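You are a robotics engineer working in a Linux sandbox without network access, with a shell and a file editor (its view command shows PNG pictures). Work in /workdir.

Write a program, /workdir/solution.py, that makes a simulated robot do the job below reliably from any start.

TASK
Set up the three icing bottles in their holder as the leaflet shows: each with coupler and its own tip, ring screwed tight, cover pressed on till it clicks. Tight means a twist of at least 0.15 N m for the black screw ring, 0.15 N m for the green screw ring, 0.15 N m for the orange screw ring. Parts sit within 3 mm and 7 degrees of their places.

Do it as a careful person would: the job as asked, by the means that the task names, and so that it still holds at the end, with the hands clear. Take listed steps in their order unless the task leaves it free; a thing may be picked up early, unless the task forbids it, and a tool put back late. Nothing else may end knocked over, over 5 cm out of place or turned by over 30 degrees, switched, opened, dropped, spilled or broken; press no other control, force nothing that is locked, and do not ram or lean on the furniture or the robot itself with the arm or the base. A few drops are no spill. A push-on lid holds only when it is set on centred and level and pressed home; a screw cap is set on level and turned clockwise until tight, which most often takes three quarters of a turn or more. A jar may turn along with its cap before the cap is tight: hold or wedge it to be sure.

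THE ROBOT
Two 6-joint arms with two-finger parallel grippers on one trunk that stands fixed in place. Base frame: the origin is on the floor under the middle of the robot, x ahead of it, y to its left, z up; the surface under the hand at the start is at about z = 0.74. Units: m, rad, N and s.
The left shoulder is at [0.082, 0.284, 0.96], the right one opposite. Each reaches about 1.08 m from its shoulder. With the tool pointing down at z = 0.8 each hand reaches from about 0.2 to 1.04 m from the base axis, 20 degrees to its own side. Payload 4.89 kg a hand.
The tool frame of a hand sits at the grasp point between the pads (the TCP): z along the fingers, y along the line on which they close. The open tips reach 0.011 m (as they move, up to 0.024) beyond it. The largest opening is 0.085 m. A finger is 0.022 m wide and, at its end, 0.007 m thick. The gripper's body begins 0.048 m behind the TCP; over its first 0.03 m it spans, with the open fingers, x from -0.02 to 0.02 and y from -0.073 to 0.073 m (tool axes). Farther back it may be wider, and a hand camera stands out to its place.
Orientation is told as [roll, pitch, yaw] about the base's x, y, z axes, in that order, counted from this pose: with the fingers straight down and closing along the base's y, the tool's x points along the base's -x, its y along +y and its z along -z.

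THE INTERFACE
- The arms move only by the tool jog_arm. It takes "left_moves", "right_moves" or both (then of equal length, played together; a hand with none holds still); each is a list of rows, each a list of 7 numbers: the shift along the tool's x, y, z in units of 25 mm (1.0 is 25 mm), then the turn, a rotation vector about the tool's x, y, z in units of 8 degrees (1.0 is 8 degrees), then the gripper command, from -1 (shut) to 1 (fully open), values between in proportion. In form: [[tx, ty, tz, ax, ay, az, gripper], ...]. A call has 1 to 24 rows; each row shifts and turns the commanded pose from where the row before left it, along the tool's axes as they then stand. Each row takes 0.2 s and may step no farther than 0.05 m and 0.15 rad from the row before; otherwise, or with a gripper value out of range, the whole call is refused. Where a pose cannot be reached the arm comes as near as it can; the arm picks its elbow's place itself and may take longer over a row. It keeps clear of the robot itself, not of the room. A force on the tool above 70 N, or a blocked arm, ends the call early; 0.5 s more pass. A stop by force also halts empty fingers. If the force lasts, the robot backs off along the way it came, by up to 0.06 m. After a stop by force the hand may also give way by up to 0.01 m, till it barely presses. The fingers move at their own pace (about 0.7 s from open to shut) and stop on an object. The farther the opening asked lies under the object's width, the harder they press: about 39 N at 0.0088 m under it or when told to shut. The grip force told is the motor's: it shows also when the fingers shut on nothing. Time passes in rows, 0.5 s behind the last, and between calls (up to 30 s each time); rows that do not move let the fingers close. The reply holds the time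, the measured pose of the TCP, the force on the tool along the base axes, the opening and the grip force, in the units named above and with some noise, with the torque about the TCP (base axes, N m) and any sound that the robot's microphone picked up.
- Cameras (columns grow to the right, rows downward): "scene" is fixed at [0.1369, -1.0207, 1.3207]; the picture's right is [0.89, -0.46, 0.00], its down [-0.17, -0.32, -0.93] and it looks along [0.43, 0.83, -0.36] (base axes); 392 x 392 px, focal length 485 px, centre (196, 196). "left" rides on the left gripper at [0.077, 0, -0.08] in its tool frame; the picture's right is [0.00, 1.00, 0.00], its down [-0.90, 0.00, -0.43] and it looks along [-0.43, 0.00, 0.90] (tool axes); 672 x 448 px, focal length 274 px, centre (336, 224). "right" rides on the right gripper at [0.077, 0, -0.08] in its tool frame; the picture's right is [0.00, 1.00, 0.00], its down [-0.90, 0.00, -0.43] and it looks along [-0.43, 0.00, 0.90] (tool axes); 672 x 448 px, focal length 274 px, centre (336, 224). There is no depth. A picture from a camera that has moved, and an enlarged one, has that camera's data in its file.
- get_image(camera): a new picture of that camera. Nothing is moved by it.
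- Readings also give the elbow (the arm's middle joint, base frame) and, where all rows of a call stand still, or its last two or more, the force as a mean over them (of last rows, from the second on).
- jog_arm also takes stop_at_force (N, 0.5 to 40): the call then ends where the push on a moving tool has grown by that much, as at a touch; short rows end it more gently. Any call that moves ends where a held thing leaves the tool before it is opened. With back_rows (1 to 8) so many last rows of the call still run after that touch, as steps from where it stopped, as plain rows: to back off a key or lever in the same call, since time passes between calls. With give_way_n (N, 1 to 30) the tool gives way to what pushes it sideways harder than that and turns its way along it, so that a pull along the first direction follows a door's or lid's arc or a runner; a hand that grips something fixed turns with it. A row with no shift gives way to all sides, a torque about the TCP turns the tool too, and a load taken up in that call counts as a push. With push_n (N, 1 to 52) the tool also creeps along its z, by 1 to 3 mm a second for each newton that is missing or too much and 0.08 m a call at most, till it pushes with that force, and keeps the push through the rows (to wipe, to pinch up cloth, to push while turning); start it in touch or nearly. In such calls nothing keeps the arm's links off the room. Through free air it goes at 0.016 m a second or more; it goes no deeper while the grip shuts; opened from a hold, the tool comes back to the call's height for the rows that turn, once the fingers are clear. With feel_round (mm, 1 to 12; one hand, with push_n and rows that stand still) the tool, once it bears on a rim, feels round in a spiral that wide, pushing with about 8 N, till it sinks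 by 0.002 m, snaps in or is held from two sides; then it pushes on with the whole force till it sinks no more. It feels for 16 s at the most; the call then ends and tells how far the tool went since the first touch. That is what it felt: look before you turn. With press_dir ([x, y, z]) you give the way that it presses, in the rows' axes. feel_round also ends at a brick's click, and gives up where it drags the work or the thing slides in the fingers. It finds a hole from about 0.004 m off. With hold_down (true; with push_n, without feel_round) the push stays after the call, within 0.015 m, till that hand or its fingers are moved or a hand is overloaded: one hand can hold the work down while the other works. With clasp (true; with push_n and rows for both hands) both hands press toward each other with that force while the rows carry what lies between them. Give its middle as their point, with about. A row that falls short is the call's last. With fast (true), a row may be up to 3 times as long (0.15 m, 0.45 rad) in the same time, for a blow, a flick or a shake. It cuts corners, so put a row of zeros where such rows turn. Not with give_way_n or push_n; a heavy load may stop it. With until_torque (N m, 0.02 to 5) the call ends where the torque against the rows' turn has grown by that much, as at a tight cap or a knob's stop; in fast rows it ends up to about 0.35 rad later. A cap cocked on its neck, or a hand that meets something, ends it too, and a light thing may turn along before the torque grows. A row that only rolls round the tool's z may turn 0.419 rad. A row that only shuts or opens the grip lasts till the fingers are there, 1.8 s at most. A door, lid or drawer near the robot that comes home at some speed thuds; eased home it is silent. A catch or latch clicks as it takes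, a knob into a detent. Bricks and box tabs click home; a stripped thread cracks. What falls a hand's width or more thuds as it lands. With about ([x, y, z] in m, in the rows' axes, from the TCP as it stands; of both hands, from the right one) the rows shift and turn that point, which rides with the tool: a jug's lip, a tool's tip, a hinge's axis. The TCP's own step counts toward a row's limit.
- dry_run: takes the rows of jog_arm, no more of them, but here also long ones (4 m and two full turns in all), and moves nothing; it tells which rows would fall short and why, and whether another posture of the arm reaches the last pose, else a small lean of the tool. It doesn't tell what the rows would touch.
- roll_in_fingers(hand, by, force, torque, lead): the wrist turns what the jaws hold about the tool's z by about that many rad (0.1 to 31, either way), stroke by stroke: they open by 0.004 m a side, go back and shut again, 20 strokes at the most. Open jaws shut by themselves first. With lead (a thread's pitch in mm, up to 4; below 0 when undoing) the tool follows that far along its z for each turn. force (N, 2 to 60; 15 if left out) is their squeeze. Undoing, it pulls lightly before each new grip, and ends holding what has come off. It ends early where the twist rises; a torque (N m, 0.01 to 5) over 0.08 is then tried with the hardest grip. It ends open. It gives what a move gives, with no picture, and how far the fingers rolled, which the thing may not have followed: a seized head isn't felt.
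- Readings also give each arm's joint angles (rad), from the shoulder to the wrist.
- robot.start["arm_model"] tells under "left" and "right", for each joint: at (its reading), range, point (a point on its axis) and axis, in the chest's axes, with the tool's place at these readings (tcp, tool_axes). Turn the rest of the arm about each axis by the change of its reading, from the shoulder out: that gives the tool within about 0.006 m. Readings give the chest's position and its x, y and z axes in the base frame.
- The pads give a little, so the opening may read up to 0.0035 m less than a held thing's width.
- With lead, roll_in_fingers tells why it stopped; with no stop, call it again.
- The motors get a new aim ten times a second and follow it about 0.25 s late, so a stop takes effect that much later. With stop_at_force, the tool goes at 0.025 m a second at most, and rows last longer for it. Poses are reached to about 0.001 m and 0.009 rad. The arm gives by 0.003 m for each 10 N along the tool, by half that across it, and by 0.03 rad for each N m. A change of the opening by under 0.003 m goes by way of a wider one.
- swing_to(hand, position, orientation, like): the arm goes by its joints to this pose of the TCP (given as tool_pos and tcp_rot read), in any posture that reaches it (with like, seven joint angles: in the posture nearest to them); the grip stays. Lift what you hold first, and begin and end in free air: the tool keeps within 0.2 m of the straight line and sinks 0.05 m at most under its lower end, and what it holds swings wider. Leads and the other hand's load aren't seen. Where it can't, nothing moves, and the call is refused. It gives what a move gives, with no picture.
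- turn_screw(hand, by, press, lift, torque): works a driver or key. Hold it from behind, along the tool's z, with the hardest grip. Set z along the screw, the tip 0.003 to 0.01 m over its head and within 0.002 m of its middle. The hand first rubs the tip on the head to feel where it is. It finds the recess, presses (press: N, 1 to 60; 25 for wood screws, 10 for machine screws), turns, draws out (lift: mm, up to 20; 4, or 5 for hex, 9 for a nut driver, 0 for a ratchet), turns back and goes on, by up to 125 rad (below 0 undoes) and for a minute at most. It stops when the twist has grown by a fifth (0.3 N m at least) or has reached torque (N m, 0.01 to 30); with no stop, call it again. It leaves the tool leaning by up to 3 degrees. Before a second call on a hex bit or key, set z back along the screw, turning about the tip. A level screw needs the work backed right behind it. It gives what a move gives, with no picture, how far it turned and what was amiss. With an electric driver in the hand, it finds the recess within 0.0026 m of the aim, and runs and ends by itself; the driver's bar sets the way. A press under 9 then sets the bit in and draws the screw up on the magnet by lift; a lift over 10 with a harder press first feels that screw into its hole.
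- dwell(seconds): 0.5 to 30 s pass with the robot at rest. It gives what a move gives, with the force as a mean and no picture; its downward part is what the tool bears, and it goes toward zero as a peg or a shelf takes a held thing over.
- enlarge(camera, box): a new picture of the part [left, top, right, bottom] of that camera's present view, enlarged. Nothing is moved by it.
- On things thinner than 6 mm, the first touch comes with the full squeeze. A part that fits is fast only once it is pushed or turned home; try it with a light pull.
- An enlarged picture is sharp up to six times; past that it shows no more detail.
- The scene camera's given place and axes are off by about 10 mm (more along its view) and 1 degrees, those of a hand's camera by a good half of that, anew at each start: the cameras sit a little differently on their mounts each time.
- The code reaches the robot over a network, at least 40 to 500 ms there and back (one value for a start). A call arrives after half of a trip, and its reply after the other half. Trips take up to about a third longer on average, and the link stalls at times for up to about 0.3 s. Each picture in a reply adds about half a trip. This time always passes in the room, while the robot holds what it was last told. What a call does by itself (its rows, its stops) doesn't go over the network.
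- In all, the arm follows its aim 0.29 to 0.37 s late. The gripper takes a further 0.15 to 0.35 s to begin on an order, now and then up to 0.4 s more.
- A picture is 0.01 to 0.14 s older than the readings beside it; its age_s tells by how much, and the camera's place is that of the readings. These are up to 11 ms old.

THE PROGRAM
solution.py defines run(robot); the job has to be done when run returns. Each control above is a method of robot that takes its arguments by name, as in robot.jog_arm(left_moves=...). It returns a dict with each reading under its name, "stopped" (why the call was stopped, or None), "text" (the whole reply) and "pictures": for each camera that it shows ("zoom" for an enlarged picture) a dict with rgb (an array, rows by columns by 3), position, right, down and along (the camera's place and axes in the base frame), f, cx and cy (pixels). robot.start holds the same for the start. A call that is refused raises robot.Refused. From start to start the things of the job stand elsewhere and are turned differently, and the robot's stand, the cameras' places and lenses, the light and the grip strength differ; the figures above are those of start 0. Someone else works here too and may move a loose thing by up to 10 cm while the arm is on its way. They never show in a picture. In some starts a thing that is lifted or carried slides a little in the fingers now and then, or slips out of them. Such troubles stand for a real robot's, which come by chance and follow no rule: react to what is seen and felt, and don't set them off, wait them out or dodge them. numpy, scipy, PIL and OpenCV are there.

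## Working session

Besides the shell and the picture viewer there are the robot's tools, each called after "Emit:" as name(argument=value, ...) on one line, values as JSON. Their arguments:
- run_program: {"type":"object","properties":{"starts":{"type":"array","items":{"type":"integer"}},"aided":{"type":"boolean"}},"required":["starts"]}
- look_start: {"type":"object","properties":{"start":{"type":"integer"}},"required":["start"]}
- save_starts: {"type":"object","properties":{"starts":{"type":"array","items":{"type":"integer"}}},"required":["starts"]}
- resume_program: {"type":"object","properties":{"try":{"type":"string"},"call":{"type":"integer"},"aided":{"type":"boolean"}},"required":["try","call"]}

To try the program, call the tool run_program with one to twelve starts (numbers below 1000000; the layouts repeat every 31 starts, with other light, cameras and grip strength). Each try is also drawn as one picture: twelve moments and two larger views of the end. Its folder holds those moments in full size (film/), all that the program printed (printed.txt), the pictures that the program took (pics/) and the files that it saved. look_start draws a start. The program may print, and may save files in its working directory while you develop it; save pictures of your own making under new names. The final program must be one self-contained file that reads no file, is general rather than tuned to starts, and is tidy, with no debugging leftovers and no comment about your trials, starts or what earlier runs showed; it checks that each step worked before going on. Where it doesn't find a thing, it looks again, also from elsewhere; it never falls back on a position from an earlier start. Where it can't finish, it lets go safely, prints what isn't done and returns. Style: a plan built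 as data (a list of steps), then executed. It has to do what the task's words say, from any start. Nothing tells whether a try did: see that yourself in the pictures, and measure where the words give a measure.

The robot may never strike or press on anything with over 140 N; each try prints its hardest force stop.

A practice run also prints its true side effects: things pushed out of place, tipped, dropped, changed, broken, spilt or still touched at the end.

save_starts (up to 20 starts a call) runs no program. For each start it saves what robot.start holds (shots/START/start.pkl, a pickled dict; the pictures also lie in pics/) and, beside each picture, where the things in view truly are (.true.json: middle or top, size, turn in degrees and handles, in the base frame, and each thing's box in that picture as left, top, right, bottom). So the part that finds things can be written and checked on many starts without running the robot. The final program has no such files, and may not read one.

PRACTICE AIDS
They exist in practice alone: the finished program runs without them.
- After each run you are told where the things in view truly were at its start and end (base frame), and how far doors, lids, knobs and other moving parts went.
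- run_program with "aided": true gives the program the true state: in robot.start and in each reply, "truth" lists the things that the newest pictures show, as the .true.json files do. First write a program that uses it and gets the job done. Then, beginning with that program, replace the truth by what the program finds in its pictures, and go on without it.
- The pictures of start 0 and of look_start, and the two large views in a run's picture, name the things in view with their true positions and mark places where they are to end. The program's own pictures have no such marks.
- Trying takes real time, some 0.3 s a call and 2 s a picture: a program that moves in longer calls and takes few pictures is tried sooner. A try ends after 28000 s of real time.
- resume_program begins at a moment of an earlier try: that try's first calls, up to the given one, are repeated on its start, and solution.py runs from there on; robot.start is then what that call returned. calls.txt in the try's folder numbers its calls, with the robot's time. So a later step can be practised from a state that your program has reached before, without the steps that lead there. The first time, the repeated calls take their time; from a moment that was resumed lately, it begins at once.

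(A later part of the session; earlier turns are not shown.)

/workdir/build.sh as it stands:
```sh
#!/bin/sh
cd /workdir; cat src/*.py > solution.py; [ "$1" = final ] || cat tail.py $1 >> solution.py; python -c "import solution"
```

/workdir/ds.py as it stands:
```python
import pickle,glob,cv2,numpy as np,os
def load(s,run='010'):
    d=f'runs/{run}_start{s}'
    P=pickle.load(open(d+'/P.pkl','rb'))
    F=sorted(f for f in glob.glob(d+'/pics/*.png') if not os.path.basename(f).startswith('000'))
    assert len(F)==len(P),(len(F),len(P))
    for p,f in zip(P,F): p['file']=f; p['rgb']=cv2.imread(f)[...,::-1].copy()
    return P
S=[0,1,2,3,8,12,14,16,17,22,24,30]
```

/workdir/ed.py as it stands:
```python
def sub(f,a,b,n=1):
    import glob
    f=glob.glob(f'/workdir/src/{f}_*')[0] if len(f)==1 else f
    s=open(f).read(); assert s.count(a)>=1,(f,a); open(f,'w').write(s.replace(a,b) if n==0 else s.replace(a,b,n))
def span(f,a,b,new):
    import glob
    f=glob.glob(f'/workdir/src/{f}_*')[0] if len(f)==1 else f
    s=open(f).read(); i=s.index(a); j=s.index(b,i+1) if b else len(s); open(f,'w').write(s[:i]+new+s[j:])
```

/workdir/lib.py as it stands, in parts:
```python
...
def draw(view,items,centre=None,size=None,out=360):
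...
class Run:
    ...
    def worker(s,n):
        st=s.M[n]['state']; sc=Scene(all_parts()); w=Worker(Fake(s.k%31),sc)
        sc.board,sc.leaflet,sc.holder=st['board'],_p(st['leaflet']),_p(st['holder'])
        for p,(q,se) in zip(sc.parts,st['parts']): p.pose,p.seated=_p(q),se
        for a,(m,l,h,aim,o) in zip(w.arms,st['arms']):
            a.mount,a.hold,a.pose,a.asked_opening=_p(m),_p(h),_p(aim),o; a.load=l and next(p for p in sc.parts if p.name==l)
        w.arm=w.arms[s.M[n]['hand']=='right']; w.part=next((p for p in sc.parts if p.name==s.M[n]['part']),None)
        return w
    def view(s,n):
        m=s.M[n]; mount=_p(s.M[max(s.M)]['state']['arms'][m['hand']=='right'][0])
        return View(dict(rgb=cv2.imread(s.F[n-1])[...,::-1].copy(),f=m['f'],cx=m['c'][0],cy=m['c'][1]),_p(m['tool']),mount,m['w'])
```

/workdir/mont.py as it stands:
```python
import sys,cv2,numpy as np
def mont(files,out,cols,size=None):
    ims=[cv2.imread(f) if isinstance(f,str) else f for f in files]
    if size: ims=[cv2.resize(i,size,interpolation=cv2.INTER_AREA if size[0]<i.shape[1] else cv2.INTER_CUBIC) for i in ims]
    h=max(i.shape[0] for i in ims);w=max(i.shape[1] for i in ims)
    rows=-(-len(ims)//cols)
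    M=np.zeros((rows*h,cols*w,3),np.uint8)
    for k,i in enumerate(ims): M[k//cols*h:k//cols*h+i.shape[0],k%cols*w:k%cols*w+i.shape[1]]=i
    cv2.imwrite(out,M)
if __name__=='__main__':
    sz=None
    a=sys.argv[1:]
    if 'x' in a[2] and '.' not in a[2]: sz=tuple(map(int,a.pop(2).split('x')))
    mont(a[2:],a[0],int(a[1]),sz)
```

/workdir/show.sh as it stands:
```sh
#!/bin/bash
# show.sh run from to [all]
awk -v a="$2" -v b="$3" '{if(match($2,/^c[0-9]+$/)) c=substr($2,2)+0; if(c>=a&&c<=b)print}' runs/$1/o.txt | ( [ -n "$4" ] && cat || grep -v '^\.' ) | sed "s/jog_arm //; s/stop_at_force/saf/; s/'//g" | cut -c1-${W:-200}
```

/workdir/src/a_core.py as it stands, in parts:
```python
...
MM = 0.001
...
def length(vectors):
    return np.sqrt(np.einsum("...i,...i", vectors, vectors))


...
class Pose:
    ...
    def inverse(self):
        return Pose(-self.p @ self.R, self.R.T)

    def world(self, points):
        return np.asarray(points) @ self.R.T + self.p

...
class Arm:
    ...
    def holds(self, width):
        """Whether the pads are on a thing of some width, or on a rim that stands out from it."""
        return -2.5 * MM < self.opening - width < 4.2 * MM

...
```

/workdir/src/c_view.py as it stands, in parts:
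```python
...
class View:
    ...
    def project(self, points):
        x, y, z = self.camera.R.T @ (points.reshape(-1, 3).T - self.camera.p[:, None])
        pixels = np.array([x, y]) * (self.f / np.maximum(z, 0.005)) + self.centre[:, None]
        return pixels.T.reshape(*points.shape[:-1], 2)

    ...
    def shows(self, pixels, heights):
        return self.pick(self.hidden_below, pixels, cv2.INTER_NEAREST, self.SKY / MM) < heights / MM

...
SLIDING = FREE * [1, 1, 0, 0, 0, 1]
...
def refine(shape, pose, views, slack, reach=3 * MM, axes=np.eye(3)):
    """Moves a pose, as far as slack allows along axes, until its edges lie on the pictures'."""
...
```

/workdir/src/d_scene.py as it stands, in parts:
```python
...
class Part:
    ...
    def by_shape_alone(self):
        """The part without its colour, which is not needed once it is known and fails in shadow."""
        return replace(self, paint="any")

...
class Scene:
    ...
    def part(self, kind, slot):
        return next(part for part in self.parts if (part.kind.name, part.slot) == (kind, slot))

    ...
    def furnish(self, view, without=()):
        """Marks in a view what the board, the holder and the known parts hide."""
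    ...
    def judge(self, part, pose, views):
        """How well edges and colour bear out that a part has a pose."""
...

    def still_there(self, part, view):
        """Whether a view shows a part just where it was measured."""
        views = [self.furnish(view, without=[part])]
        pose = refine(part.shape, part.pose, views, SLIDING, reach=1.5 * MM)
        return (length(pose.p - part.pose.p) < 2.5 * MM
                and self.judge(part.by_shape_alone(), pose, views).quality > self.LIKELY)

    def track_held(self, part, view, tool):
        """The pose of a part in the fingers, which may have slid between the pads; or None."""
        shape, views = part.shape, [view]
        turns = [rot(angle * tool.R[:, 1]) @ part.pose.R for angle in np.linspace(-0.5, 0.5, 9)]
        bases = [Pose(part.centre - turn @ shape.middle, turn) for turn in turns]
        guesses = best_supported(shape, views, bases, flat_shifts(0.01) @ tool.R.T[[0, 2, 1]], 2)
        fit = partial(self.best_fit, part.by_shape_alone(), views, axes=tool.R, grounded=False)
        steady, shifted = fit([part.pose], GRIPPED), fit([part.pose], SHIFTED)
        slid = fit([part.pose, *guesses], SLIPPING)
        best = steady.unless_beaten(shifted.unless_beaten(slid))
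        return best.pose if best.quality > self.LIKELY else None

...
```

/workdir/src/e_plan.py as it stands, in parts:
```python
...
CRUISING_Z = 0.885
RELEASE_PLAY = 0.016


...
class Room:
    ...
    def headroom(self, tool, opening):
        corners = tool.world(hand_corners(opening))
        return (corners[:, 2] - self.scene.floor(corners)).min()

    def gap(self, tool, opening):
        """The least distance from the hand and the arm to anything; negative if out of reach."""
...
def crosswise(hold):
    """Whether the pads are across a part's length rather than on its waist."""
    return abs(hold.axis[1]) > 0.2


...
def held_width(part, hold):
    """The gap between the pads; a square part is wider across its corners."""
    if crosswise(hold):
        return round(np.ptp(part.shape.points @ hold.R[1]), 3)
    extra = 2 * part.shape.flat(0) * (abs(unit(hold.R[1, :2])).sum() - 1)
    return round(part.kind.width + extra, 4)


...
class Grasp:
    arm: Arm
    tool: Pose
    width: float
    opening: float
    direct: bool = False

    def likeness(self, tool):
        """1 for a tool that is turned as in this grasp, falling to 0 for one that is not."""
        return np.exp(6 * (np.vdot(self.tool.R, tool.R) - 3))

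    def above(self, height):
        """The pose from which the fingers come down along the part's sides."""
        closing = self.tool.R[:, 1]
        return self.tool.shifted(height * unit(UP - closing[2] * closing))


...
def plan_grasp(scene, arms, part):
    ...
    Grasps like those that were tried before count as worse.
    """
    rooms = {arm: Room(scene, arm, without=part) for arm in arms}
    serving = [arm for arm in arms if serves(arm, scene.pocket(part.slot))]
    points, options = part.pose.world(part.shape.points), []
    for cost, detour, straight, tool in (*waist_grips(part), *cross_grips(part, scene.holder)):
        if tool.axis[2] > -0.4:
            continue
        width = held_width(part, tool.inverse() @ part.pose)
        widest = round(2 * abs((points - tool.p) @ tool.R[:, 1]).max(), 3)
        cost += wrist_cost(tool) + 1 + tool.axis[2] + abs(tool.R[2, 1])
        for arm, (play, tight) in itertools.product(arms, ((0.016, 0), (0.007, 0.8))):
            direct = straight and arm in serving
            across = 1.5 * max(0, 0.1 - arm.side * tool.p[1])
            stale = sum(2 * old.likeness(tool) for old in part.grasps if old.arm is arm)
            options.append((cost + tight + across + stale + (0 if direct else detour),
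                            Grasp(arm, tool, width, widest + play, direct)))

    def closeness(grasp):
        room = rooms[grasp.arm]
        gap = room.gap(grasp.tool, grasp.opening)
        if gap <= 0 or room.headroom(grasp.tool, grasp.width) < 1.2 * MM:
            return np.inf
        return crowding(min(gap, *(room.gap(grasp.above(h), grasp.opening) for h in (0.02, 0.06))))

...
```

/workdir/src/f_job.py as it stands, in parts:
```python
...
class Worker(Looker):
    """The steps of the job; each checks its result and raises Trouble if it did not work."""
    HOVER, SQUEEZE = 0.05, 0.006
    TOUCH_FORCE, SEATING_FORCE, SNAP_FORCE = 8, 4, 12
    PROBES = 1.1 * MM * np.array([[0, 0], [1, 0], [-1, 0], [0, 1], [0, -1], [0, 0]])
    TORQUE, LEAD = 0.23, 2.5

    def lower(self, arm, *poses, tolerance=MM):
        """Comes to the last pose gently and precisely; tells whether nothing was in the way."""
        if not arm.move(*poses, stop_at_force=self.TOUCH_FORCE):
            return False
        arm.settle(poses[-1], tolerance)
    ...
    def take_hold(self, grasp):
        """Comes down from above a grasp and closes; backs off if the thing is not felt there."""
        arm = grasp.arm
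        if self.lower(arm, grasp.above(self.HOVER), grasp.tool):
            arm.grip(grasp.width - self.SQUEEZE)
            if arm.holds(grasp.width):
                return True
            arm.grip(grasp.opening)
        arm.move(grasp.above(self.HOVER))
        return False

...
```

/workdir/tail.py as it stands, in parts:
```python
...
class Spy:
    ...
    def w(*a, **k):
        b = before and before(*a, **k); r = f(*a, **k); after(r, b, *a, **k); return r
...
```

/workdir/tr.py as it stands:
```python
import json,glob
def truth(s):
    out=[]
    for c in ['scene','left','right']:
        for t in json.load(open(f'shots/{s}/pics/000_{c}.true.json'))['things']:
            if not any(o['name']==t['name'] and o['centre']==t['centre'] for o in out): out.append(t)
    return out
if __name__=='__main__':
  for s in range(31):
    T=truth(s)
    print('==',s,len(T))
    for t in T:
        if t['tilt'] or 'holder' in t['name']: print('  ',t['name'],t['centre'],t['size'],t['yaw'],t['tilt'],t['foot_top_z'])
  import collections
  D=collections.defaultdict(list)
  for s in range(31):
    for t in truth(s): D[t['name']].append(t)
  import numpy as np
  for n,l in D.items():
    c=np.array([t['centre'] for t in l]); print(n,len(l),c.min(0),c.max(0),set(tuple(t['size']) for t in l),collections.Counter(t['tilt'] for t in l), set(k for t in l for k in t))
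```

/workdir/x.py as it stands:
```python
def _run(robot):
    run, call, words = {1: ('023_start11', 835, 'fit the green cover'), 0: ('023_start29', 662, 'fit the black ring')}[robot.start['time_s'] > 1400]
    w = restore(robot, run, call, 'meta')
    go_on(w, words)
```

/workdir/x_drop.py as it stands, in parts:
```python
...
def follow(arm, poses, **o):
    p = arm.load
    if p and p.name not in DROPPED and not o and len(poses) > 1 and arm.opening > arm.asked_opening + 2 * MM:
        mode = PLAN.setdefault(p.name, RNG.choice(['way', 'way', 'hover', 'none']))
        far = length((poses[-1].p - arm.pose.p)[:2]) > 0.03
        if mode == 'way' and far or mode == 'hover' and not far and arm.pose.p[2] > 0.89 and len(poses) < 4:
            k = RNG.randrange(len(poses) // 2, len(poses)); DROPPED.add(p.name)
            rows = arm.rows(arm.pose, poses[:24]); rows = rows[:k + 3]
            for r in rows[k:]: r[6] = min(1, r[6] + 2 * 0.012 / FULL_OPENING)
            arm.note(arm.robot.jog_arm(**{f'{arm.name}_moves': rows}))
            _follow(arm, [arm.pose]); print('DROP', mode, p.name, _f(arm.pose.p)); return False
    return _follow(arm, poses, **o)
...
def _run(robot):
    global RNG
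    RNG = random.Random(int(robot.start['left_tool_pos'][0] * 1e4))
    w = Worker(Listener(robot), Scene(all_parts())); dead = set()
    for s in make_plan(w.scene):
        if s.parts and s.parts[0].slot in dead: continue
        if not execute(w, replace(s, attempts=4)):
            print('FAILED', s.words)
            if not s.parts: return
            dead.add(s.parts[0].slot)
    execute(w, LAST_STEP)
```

Emit:
resume_program(try="023_start11", call=835, aided=true)

```text
start 11: the program ran to its end; ended at 2159 s after 92 calls; force stops 0; side effects: none; picture: runs/024_start11/film.png
truly, at the start (base frame, m): bottle holder middle [0.681, -0.081, 0.768], turned -90.0 degrees; black icing bottle middle [0.59, 0.114, 0.798], turned -164.0 degrees; tip coupler middle [0.819, -0.078, 0.763], turned -54.0 degrees; silver round tip middle [0.715, -0.279, 0.769], turned 43.0 degrees; green icing bottle middle [0.835, 0.192, 0.798], turned -93.0 degrees; tip coupler middle [0.52, 0.195, 0.763], turned 146.0 degrees; gold grass tip middle [0.826, -0.324, 0.765], turned -49.0 degrees; orange icing bottle middle [0.567, -0.031, 0.798], turned 66.0 degrees; tip coupler middle [0.792, 0.095, 0.763], turned 82.0 degrees; pink star tip middle [0.86, -0.03, 0.757], turned -15.0 degrees; black screw ring middle [0.501, -0.321, 0.758], turned -1.0 degrees; black tip cover middle [0.834, -0.227, 0.769], turned 44.0 degrees; green screw ring middle [0.505, -0.247, 0.759], turned -94.0 degrees; green tip cover middle [0.666, -0.351, 0.769], turned 21.0 degrees; orange screw ring middle [0.612, -0.427, 0.763], turned 17.0 degrees; orange tip cover middle [0.552, -0.163, 0.769], turned 175.0 degrees
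truly, at the end (base frame, m): bottle holder middle [0.681, -0.081, 0.768], turned -90.0 degrees; black icing bottle middle [0.681, 0.004, 0.806], turned -180.0 degrees; silver round tip middle [0.681, 0.003, 0.871], turned 36.0 degrees; green icing bottle middle [0.681, -0.081, 0.806], turned -89.0 degrees; tip coupler middle [0.682, -0.164, 0.855], turned -154.0 degrees; gold grass tip middle [0.681, -0.08, 0.867], turned -49.0 degrees; orange icing bottle middle [0.682, -0.164, 0.806], turned 91.0 degrees; tip coupler middle [0.681, 0.003, 0.855], turned -133.0 degrees; pink star tip middle [0.682, -0.164, 0.871], turned -30.0 degrees; black screw ring middle [0.681, 0.004, 0.853], turned -111.0 degrees; black tip cover middle [0.681, 0.004, 0.875], turned -25.0 degrees; green screw ring middle [0.681, -0.081, 0.853], turned -114.0 degrees; green tip cover middle [0.689, -0.121, 0.797], turned -42.0 degrees; orange screw ring middle [0.682, -0.164, 0.853], turned -14.0 degrees; orange tip cover middle [0.552, -0.163, 0.769], turned 175.0 degrees; icing board middle [0.68, -0.042, 0.746], turned -90.0 degrees
```

Emit:
resume_program(try="023_start29", call=662, aided=true)

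```text
start 29: the program ran to its end; ended at 1556 s after 90 calls; force stops 0; side effects: none; picture: runs/025_start29/film.png
truly, at the start (base frame, m): bottle holder middle [0.666, -0.062, 0.768], turned -90.0 degrees; black icing bottle middle [0.878, 0.223, 0.786], turned 78.0 degrees; tip coupler middle [0.611, 0.339, 0.763], turned -96.0 degrees; silver round tip middle [0.547, -0.298, 0.769], turned 123.0 degrees; green icing bottle middle [0.566, 0.097, 0.798], turned 62.0 degrees; tip coupler middle [0.686, 0.367, 0.751], turned -88.0 degrees; gold grass tip middle [0.809, -0.096, 0.765], turned -64.0 degrees; orange icing bottle middle [0.537, 0.268, 0.798], turned -68.0 degrees; tip coupler middle [0.542, -0.096, 0.763], turned -75.0 degrees; pink star tip middle [0.856, -0.116, 0.757], turned 35.0 degrees; black screw ring middle [0.683, -0.238, 0.763], turned 168.0 degrees; black tip cover middle [0.801, -0.455, 0.757], turned 85.0 degrees; green screw ring middle [0.829, -0.306, 0.763], turned 74.0 degrees; green tip cover middle [0.711, -0.362, 0.769], turned -171.0 degrees; orange screw ring middle [0.8, -0.17, 0.763], turned 62.0 degrees; orange tip cover middle [0.621, -0.456, 0.757], turned -85.0 degrees
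truly, at the end (base frame, m): bottle holder middle [0.666, -0.062, 0.768], turned -90.0 degrees; black icing bottle middle [0.666, 0.022, 0.806], turned 90.0 degrees; tip coupler middle [0.666, -0.147, 0.855], turned -101.0 degrees; silver round tip middle [0.665, 0.022, 0.871], turned 96.0 degrees; green icing bottle middle [0.667, -0.062, 0.806], turned 90.0 degrees; tip coupler middle [0.666, 0.021, 0.855], turned 84.0 degrees; gold grass tip middle [0.667, -0.062, 0.867], turned -67.0 degrees; orange icing bottle middle [0.666, -0.146, 0.806], turned -90.0 degrees; tip coupler middle [0.667, -0.062, 0.855], turned -77.0 degrees; pink star tip middle [0.666, -0.147, 0.871], turned 36.0 degrees; black screw ring middle [0.673, -0.021, 0.795], turned -126.0 degrees; black tip cover middle [0.801, -0.455, 0.757], turned 85.0 degrees; green screw ring middle [0.829, -0.306, 0.763], turned 74.0 degrees; green tip cover middle [0.711, -0.362, 0.769], turned -171.0 degrees; orange screw ring middle [0.8, -0.17, 0.763], turned 62.0 degrees; orange tip cover middle [0.621, -0.456, 0.757], turned -85.0 degrees
```

```bash
cd /workdir && for r in 024_start11 025_start29; do W=140 ./show.sh $r 0 750 | grep -v "holder True\|still True" | head -24; done
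```

```text
# c0 p0 0s fit the green cover real 0 cpu 1
t c4 p2 1817s track green cover True 2 0.83 0.85 [706.0 -121.1 802.7] t107.5 d[0.2 -0.3 0.0]   TRUE green tip co [0.1 0.1 0.7] t108
t c8 p4 1823s track green cover True 2 0.80 0.88 [706.3 -121.0 802.7] t107.5 d[0.3 0.2 0.0]   TRUE green tip co [-0.2 0.1 0.7] t108
g c8 p4 1823s grasp green cover right direct=False lean17 hold0 open58 [698.8 -119.4 819.9]
t c25 p10 1883s find 5 2cpu [(green cover, [705.9 -120.6 800.8] t104.6)]
fit the green cover: the fingers missed the green cover
t c29 p12 1891s track green cover True 2 0.65 0.83 [705.6 -121.2 802.7] t109.7 d[-0.3 -0.6 1.9]   TRUE green tip co [0.4 -0.2 0.3] t107
t c33 p14 1897s track green cover True 2 0.76 0.79 [705.8 -121.0 802.7] t109.7 d[0.3 0.2 -0.0]   TRUE green tip co [0.1 -0.5 0.3] t107
g c33 p14 1897s grasp green cover right direct=False lean17 hold0 open57 [697.6 -121.4 815.5]
t c50 p20 1958s find 5 2cpu [(green cover, [706.4 -120.8 801.8] t104.4)]
fit the green cover: the fingers missed the green cover
t c54 p22 1965s track green cover True 2 0.71 0.84 [706.3 -121.2 802.7] t109.2 d[-0.1 -0.4 0.9]   TRUE green tip co [-0.4 0.5 0.2] t107
t c58 p24 1971s track green cover True 2 0.86 0.84 [706.3 -121.4 802.7] t109.2 d[-0.1 -0.2 -0.0]   TRUE green tip co [-0.3 0.5 0.2] t107
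g c58 p24 1971s grasp green cover left direct=False lean17 hold0 open57 [698.4 -119.9 817.5]
t c62 p25 2014s still False 0.36  TRUE green tip co [-0.3 0.5 0.2] t107
fit the green cover: the green cover has moved
t c66 p27 2022s track green cover True 2 0.82 0.83 [706.5 -121.5 802.7] t109.2 d[0.2 -0.2 0.0]   TRUE green tip co [-0.5 0.8 0.2] t107
t c70 p29 2028s track green cover True 2 0.82 0.83 [706.6 -121.2 802.7] t109.2 d[0.2 0.4 -0.0]   TRUE green tip co [-0.6 0.3 0.2] t107
g c70 p29 2028s grasp green cover left direct=False lean17 hold0 open57 [698.8 -119.7 817.5]
t c72 p30 2063s still False 0.39  TRUE green tip co [-0.6 0.3 0.2] t107
fit the green cover: the green cover has moved
t c76 p32 2070s track green cover True 2 0.84 0.85 [706.5 -121.3 802.7] t109.2 d[-0.1 -0.2 -0.0]   TRUE green tip co [-0.5 0.6 0.2] t107
t c80 p34 2076s track green cover True 2 0.80 0.83 [706.4 -121.4 802.7] t109.2 d[-0.1 -0.1 -0.0]   TRUE green tip co [-0.4 0.6 0.2] t107
g c80 p34 2076s grasp green cover left direct=False lean17 hold0 open57 [698.5 -120.0 817.5]
# c0 p0 0s fit the black ring real 0 cpu 1
t c4 p2 1214s track black ring True 2 0.66 0.70 max0.46 [673.1 -21.2 805.8] t180.0 d[0.0 -0.1 0.0]   TRUE black screw  [-0.1 0.2 0.2] t180
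t c8 p4 1220s track black ring True 2 0.65 0.67 max0.46 [673.3 -21.2 805.8] t180.0 d[0.2 -0.0 0.0]   TRUE black screw  [-0.3 0.2 0.2] t180
g c8 p4 1220s grasp black ring right direct=False lean17 hold0 open55 [679.2 -21.2 817.9]
t c10 p5 1255s still False 0.28  TRUE black screw  [-0.3 0.2 0.2] t180
fit the black ring: the black ring has moved
t c14 p7 1262s track black ring True 2 0.66 0.71 max0.47 [673.0 -20.9 805.8] t180.0 d[-0.3 0.4 0.0]   TRUE black screw  [-0.0 -0.1 0.2] t180
t c18 p9 1268s track black ring True 2 0.67 0.69 max0.46 [672.9 -20.9 805.8] t180.0 d[-0.1 -0.1 0.0]   TRUE black screw  [0.1 -0.1 0.2] t180
g c18 p9 1268s grasp black ring right direct=False lean17 hold0 open55 [678.9 -20.9 817.9]
t c20 p10 1303s still False 0.26  TRUE black screw  [0.1 -0.1 0.2] t180
fit the black ring: the black ring has moved
t c24 p12 1310s track black ring True 2 0.65 0.68 max0.44 [673.3 -20.8 805.8] t180.0 d[0.4 0.1 0.0]   TRUE black screw  [-0.3 -0.2 0.2] t180
t c28 p14 1316s track black ring True 2 0.66 0.69 max0.47 [673.0 -20.8 805.8] t180.0 d[-0.3 -0.1 0.0]   TRUE black screw  [0.0 -0.2 0.2] t18
g c28 p14 1316s grasp black ring right direct=False lean65 hold-115 open53 [669.9 -4.7 805.5]
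! c31 p15 1355s r {saf: 8} [671.0 -4.6 826.3] F[0.5 0.1 1.0] M[-0.01 -0.01 0.0] w53.3   stopped in row 4 (right hand): the force on the tool
t c42 p20 1373s find 5 2cpu [(black ring, [673.1 -21.1 805.8] t180.0)]
fit the black ring: the fingers missed the black ring
t c46 p22 1380s track black ring True 2 0.59 0.70 [672.4 -21.1 806.8] t179.4 d[-0.7 -0.0 1.0]   TRUE black screw  [0.5 0.1 -0.8] t180
t c50 p24 1386s track black ring True 2 0.65 0.71 max0.44 [672.4 -21.0 806.8] t179.4 d[-0.0 0.1 -0.0]   TRUE black screw  [0.5 0.0 -0.8] t18
g c50 p24 1386s grasp black ring left direct=False lean65 hold-115 open53 [669.4 -4.8 806.4]
! c56 p25 1433s l {saf: 8} [668.3 -5.2 827.6] F[1.0 0.0 1.2] M[0.02 0.0 -0.04] w53.4   stopped in row 4 (left hand): the force on the tool c
t c67 p30 1450s find 5 2cpu [(black ring, [673.2 -21.1 805.8] t180.0)]
fit the black ring: the fingers missed the black ring
t c71 p32 1458s track black ring True 2 0.67 0.66 max0.46 [673.4 -21.0 805.8] t180.0 d[0.2 0.1 0.0]   TRUE black screw  [-0.4 -0.0 0.2] t180
```

```bash
cd /workdir && W=140 ./show.sh 024_start11 10 15 a;  W=140 ./show.sh 024_start11 36 40 a; python -c "
from lib import *
ims=[]
for r,n in (('024_start11',5),('024_start11',25),('025_start29',5),('025_start29',15)):
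    R=Run(r); w=R.worker(n); v=w.scene.furnish(R.view(n),without=[w.part]); ims.append(draw(v,[(w.part.shape,w.part.pose)],w.part.centre,.045,330))
cv2.imwrite('v/a.png',np.hstack(ims))"
```

```text
t c10 p5 1858s still True 0.68  TRUE green tip co [-0.2 0.1 0.7] t108
. c11 p5 1862s r {saf: 8} [700.1 -119.0 819.5] F[-0.2 0.2 0.8] M[0.01 -0.02 -0.02] w57.7   
. c12 p5 1863s swing_to r {} [698.5 -119.7 819.8] F[-1.2 -0.3 -0.4] M[0.0 -0.02 -0.01] w57.7    err[-0.3 -0.3 -0.1]
. c13 p5 1864s r {} [698.7 -119.7 819.9] F[0.3 -0.1 -0.7] M[0.02 0.04 -0.02] w36.0   
. c14 p5 1866s r {} [698.7 -119.8 820.0] F[0.1 0.4 0.4] M[-0.05 -0.02 -0.02] w57.8   
. c15 p5 1868s r {} [713.6 -117.4 867.3] F[0.2 -0.6 -1.0] M[-0.01 0.01 0.01] w57.8   
. c36 p15 1936s r {saf: 8} [697.3 -120.5 815.8] F[-0.7 -0.4 -0.2] M[0.0 0.01 -0.01] w56.7   
. c37 p15 1937s swing_to r {} [697.1 -121.2 815.9] F[-0.4 -0.7 -0.6] M[-0.01 0.02 0.0] w56.7    err[-0.5 0.2 0.4]
. c38 p15 1939s r {} [697.6 -121.3 817.7] F[-0.8 -0.5 4.7] M[-0.01 0.06 0.0] w38.3   
. c39 p15 1941s r {} [697.7 -121.4 817.9] F[-0.6 0.2 1.0] M[0.03 0.0 0.0] w57.7   
. c40 p15 1942s r {} [712.3 -120.8 860.0] F[-0.8 0.5 -0.2] M[0.02 -0.02 -0.02] w57.7   
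```

View /workdir/v/a.png

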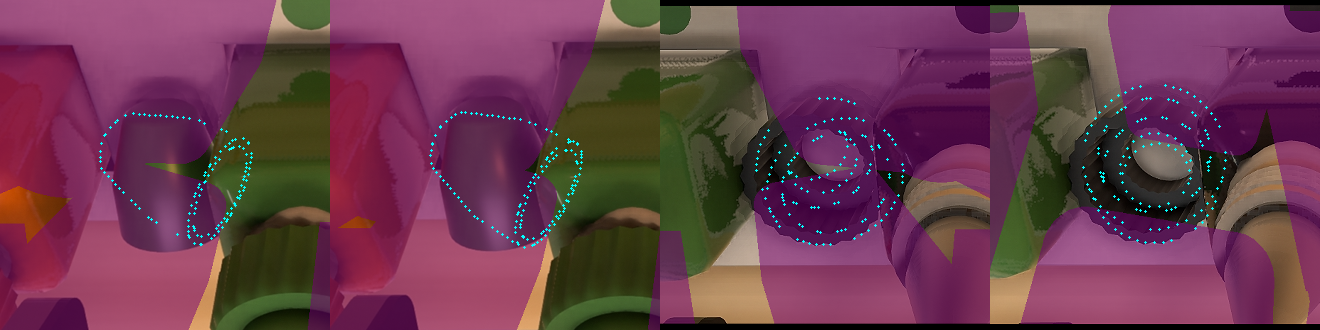

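```bash
cd /workdir && cat > e_.py <<'E'
from ed import *
sub('a','return -2.5 * MM < self.opening - width < 4.2 * MM','return self.asked_opening + 3.5 * MM < self.opening < width + 4.2 * MM')
sub('e','''    direct: bool = False
''','''    squeeze: float = SQUEEZE
    direct: bool = False
''')
sub('e','RELEASE_PLAY = 0.016\n','RELEASE_PLAY, SQUEEZE = 0.016, 0.006\n')
sub('e','''        width = held_width(part, tool.inverse() @ part.pose)
''','''        hold = tool.inverse() @ part.pose
        width, squeeze = held_width(part, hold), SQUEEZE * (2 if crosswise(hold) else 1)
''')
sub('e','widest + play, direct)','widest + play, squeeze, direct)')
sub('e','if gap <= 0 or room.headroom(grasp.tool, grasp.width) < 1.2 * MM:','if gap <= 0 or room.gap(grasp.tool, grasp.width) <= 0:')
sub('f','    HOVER, SQUEEZE = 0.05, 0.006\n','    HOVER = 0.05\n')
sub('f','grasp.width - self.SQUEEZE','grasp.width - grasp.squeeze')
span('d','    def still_there','    def track_held','''    def still_there(self, part, view):
        """Whether a view shows a part just where it was measured, as far as it can tell."""
        self.furnish(view, without=[part])
        skin = part.pose.world([part.shape.skin])
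        if view.shows(view.project(skin), skin[..., 2]).mean() < 0.3:
            return True
        pose = refine(part.shape, part.pose, [view], SLIDING, reach=1.5 * MM)
        return (length(pose.p - part.pose.p) < 2.5 * MM
                and self.judge(part.by_shape_alone(), pose, [view]).quality > self.LIKELY)

''')
E
python e_.py; ./build.sh x.py; (python t_plan.py 0 1 2 3 8 12 > /tmp/a0 & python t_plan.py 14 16 17 22 24 30 > /tmp/a1; wait; cat /tmp/a0 /tmp/a1 | cut -c1-62,95-)
```

```text
== 0 ['l', 'lr', 'lr']
  black bottle   l tilt 90 hold -45 lean 45 gap 30.0 open 60 [p 0.3 3 3 1s
  green cover    r tilt 180 hold 145 lean 35 gap 9.2 open 46 [op 0.3 3 3 3s
  green cover    r tilt 92 hold 50 lean 42 gap 15.5 open 46 [- 0.3 3 3 2s
== 1 ['r', 'lr', 'lr']
  coupler for th l tilt 0 hold 0 lean 0 gap 25.1 open 43 [ 0.  3 1s
  coupler for th l tilt 12 hold 0 lean 12 gap 4.6 open 43 [ 5.
  coupler for th r tilt 62 hold -45 lean 17 gap 3.6 open 43 [ 3 3 3 1s
  black ring     r tilt 26 hold 0 lean 26 gap 5.6 open 53 [ 0.
== 2 ['', '', '']
  pull left [ 0.1  -0.03 -1.  ] [-45.96  38.57   0.  ] ['l', '
  orange bottle  l tilt 0 hold 0 lean 0 gap 30.0 open 60 [ 0. 3 3 3 1s
  coupler for th l tilt 125 hold 125 lean 12 gap 14.6 open 43  0.6 3 3 3s
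  coupler for th r tilt 62 hold 0 lean 62 gap 15.0 open 43 [ 0
  green ring     l tilt 31 hold 0 lean 31 gap 5.4 open 53 [-0.
  black cover    r tilt 0 hold 0 lean 0 gap 29.9 open 46 [ 0. 3 3 3 1s
  green cover    r tilt 107 hold -55 lean 52 gap 8.6 open 46 [p 0.3 3 3 1s
== 3 ['lr', 'lr', 'lr']
  silver round t r tilt 107 hold 100 lean 7 gap 2.5 open 37 [-op 0.3 3 3 2s
  silver round t l tilt 108 hold 70 lean 38 gap 27.0 open 37 [p 6.0 3 3 1s
  pink star tip  r tilt 101 hold -40 lean 61 gap 9.9 open 37 [p 7.1 3 3 1s
== 8 ['lr', 'lr', 'lr']
  coupler for th l tilt 62 hold 0 lean 62 gap 8.7 open 43 [-2.
  pink star tip  r tilt 101 hold -35 lean 66 gap 5.5 open 37 [p 5.2 3 3 1s
  green ring     l tilt 31 hold 0 lean 31 gap 5.0 open 53 [-0.
== 12 ['lr', 'lr', 'lr']
  black bottle   l tilt 90 hold -90 lean 0 gap 6.5 open 60 [-3rop 0.3 3 3 2s
  black bottle   l tilt 90 hold -45 lean 45 gap 30.0 open 60 [p 0.3 3 3 1s
  gold grass tip r tilt 99 hold -95 lean 4 gap 5.9 open 37 [ 5 0.3 3 3 1s
  gold grass tip r tilt 99 hold -45 lean 54 gap 18.3 open 37 [p 7.8 3 3 1s
  green ring     r tilt 24 hold 0 lean 24 gap 5.4 open 53 [-0.
  green cover    r tilt 107 hold -50 lean 57 gap 9.9 open 46 [p 1.2 3 3 2s
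== 14 ['lr', 'lr', 'lr']
  black bottle   l tilt 90 hold -40 lean 50 gap 30.0 open 60 [p 0.3 3 3 1s
  coupler for th l tilt 62 hold -55 lean 15 gap 5.5 open 43 [ 3 3 3 1s
  coupler for th l tilt 62 hold 15 lean 47 gap 6.9 open 43 [-0 3 3 1s
  silver round t l tilt 0 hold -5 lean 5 gap 7.0 open 37 [-2.53 3 3 2s
== 16 ['lr', 'lr', 'l']
  coupler for th l tilt 125 hold 80 lean 47 gap 28.8 open 34 [op 5.9 3 3 2s
  black ring     r tilt 35 hold -10 lean 25 gap 4.8 open 53 [  0.4 3 3 1s
== 17 ['l', 'lr', 'lr']
  black bottle   l tilt 66 hold -70 lean 4 gap 6.3 open 60 [ 00.3 3 3 2s
  silver round t r tilt 0 hold 0 lean 0 gap 11.6 open 37 [ 0. 3 3 3 1s
== 22 ['lr', 'lr', 'lr']
  silver round t r tilt 109 hold -110 lean 1 gap 24.5 open 37 drop 0.3 3 3 1s
  silver round t r tilt 108 hold 70 lean 38 gap 10.3 open 37 [p 6.0 3 3 2s
  black ring     r tilt 26 hold 0 lean 26 gap 5.8 open 53 [-0.
  orange cover   r tilt 179 hold 135 lean 44 gap 28.9 open 46 rop 0.3 3 3 2s
  orange cover   r tilt 92 hold 50 lean 42 gap 18.3 open 46 [- 0.3 3 3 1s
== 24 ['l', 'lr', 'lr']
  green bottle   l tilt 90 hold 40 lean 50 gap 30.0 open 72 [  0.3 3 3 1s
  silver round t r tilt 0 hold 0 lean 0 gap 11.0 open 37 [ 0. 3 3 3 1s
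  green ring     l tilt 26 hold -0 lean 26 gap 5.9 open 53 [-0
  orange cover   r tilt 0 hold -10 lean 10 gap 11.5 open 46 [  0.3 3 3 2s
== 30 ['lr', 'lr', 'lr']
  green bottle   l tilt 90 hold -110 lean 20 gap 30.0 open 60 rop 0.3 3 3 2s
  green bottle   l tilt 90 hold -45 lean 45 gap 30.0 open 60 [p 0.3 3 3 1s
  coupler for th l tilt 0 hold -5 lean 5 gap 18.0 open 43 [-0.3 3 1s
  black ring     r tilt 33 hold 0 lean 33 gap 5.9 open 53 [ 0.
  green ring     r tilt 33 hold 0 lean 33 gap 5.3 open 53 [ 0.
  orange ring    r tilt 28 hold -35 lean 17 gap 8.1 open 53 [  1.1 3 3 1s
```

Emit:
resume_program(try="023_start11", call=835, aided=true)

```text
start 11: the program ran to its end; ended at 2057 s after 99 calls; force stops 0; side effects: none; picture: runs/026_start11/film.png
truly, at the start (base frame, m): bottle holder middle [0.681, -0.081, 0.768], turned -90.0 degrees; black icing bottle middle [0.59, 0.114, 0.798], turned -164.0 degrees; tip coupler middle [0.819, -0.078, 0.763], turned -54.0 degrees; silver round tip middle [0.715, -0.279, 0.769], turned 43.0 degrees; green icing bottle middle [0.835, 0.192, 0.798], turned -93.0 degrees; tip coupler middle [0.52, 0.195, 0.763], turned 146.0 degrees; gold grass tip middle [0.826, -0.324, 0.765], turned -49.0 degrees; orange icing bottle middle [0.567, -0.031, 0.798], turned 66.0 degrees; tip coupler middle [0.792, 0.095, 0.763], turned 82.0 degrees; pink star tip middle [0.86, -0.03, 0.757], turned -15.0 degrees; black screw ring middle [0.501, -0.321, 0.758], turned -1.0 degrees; black tip cover middle [0.834, -0.227, 0.769], turned 44.0 degrees; green screw ring middle [0.505, -0.247, 0.759], turned -94.0 degrees; green tip cover middle [0.666, -0.351, 0.769], turned 21.0 degrees; orange screw ring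 middle [0.612, -0.427, 0.763], turned 17.0 degrees; orange tip cover middle [0.552, -0.163, 0.769], turned 175.0 degrees
truly, at the end (base frame, m): bottle holder middle [0.681, -0.081, 0.768], turned -90.0 degrees; black icing bottle middle [0.681, 0.004, 0.806], turned -180.0 degrees; green icing bottle middle [0.681, -0.081, 0.806], turned -89.0 degrees; gold grass tip middle [0.681, -0.08, 0.867], turned -49.0 degrees; orange icing bottle middle [0.682, -0.164, 0.806], turned 91.0 degrees; pink star tip middle [0.682, -0.164, 0.871], turned -30.0 degrees; black screw ring middle [0.681, 0.004, 0.853], turned -111.0 degrees; black tip cover middle [0.681, 0.004, 0.875], turned -25.0 degrees; green screw ring middle [0.681, -0.081, 0.853], turned -114.0 degrees; green tip cover middle [0.681, -0.081, 0.875], turned -95.0 degrees; orange screw ring middle [0.682, -0.164, 0.853], turned -14.0 degrees; orange tip cover middle [0.552, -0.163, 0.769], turned 175.0 degrees; icing board middle [0.68, -0.042, 0.746], turned -90.0 degrees; icing leaflet middle [1.044, -0.031, 0.873], turned -101.0 degrees
```

Emit:
resume_program(try="023_start29", call=662, aided=true)

```text
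start 29: the program ran to its end; ended at 1421 s after 95 calls; force stops 0; side effects: none; picture: runs/027_start29/film.png
truly, at the start (base frame, m): bottle holder middle [0.666, -0.062, 0.768], turned -90.0 degrees; black icing bottle middle [0.878, 0.223, 0.786], turned 78.0 degrees; tip coupler middle [0.611, 0.339, 0.763], turned -96.0 degrees; silver round tip middle [0.547, -0.298, 0.769], turned 123.0 degrees; green icing bottle middle [0.566, 0.097, 0.798], turned 62.0 degrees; tip coupler middle [0.686, 0.367, 0.751], turned -88.0 degrees; gold grass tip middle [0.809, -0.096, 0.765], turned -64.0 degrees; orange icing bottle middle [0.537, 0.268, 0.798], turned -68.0 degrees; tip coupler middle [0.542, -0.096, 0.763], turned -75.0 degrees; pink star tip middle [0.856, -0.116, 0.757], turned 35.0 degrees; black screw ring middle [0.683, -0.238, 0.763], turned 168.0 degrees; black tip cover middle [0.801, -0.455, 0.757], turned 85.0 degrees; green screw ring middle [0.829, -0.306, 0.763], turned 74.0 degrees; green tip cover middle [0.711, -0.362, 0.769], turned -171.0 degrees; orange screw ring middle [0.8, -0.17, 0.763], turned 62.0 degrees; orange tip cover middle [0.621, -0.456, 0.757], turned -85.0 degrees
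truly, at the end (base frame, m): bottle holder middle [0.666, -0.062, 0.768], turned -90.0 degrees; black icing bottle middle [0.667, 0.023, 0.806], turned 90.0 degrees; tip coupler middle [0.666, -0.147, 0.855], turned -101.0 degrees; silver round tip middle [0.667, 0.022, 0.871], turned 96.0 degrees; green icing bottle middle [0.667, -0.062, 0.806], turned 90.0 degrees; tip coupler middle [0.667, 0.023, 0.855], turned 83.0 degrees; gold grass tip middle [0.667, -0.062, 0.867], turned -67.0 degrees; orange icing bottle middle [0.666, -0.146, 0.806], turned -90.0 degrees; tip coupler middle [0.667, -0.062, 0.855], turned -77.0 degrees; pink star tip middle [0.666, -0.147, 0.871], turned 36.0 degrees; black screw ring middle [0.667, 0.023, 0.86], turned 178.0 degrees; black tip cover middle [0.801, -0.455, 0.757], turned 85.0 degrees; green screw ring middle [0.829, -0.306, 0.763], turned 74.0 degrees; green tip cover middle [0.711, -0.362, 0.769], turned -171.0 degrees; orange screw ring middle [0.8, -0.17, 0.763], turned 62.0 degrees; orange tip cover middle [0.621, -0.456, 0.757], turned -85.0 degrees
```

```bash
cd /workdir && for r in 026_start11 027_start29; do W=120 ./show.sh $r 0 750 | grep -v "^t" | head -24; done
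```

```text
# c0 p0 0s fit the green cover real 0 cpu 0
g c8 p4 1823s grasp green cover right direct=False lean17 hold0 open57 [698.3 -119.6 818.1]
fit the green cover: the fingers missed the green cover
g c33 p14 1898s grasp green cover right direct=False lean17 hold0 open57 [698.0 -121.9 815.8]
g c51 p19 1966s grasp green cover left direct=False lean53 hold55 open46 [571.7 133.2 778.4]
! c61 p20 1998s l {saf: 4} [591.7 143.0 776.7] F[-0.5 0.4 1.2] M[-0.02 0.02 -0.02] w29.6   stopped in row 3 (left hand):
g c71 p24 2014s grasp green cover left direct=True lean0 hold0 open46 [580.5 133.6 778.7]
! c93 p28 2048s l {push_n: 4} [682.3 -80.8 884.7] F[0.2 1.1 3.1] M[0.05 0.03 0.03] w30.3  snap 
RESULT fit the green cover True
# c99 p30 2057s end real 333
# c0 p0 0s fit the black ring real 0 cpu 0
g c8 p4 1220s grasp black ring right direct=False lean17 hold0 open55 [678.6 -21.3 817.9]
g c27 p9 1291s grasp black ring left direct=False lean45 hold135 open53 [567.9 157.0 778.8]
! c37 p10 1322s l {saf: 4} [594.5 160.3 783.4] F[-0.4 -0.2 0.9] M[-0.03 0.0 -0.01] w36.8   stopped in row 3 (left hand):
g c47 p14 1337s grasp black ring left direct=False lean60 hold-30 open53 [568.5 150.0 780.0]
g c67 p19 1380s grasp black ring left direct=True lean0 hold-0 open53 [580.6 154.2 778.1]
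- c89 p23 1413s l {push_n: 4} [666.7 22.8 875.8] F[-0.3 0.0 3.6] M[-0.03 0.04 -0.02] w37.6   
RESULT fit the black ring True
# c95 p25 1421s end real 196
```

```bash
cd /workdir && sed -i 's/k = RNG.randrange(len(poses) \/\/ 2, len(poses))/k = RNG.randrange(max(0, len(poses) - 9), max(1, len(poses) - 2))/; s/attempts=4/attempts=5/' x_drop.py && ./build.sh x_drop.py
```

```text
(no output)
```

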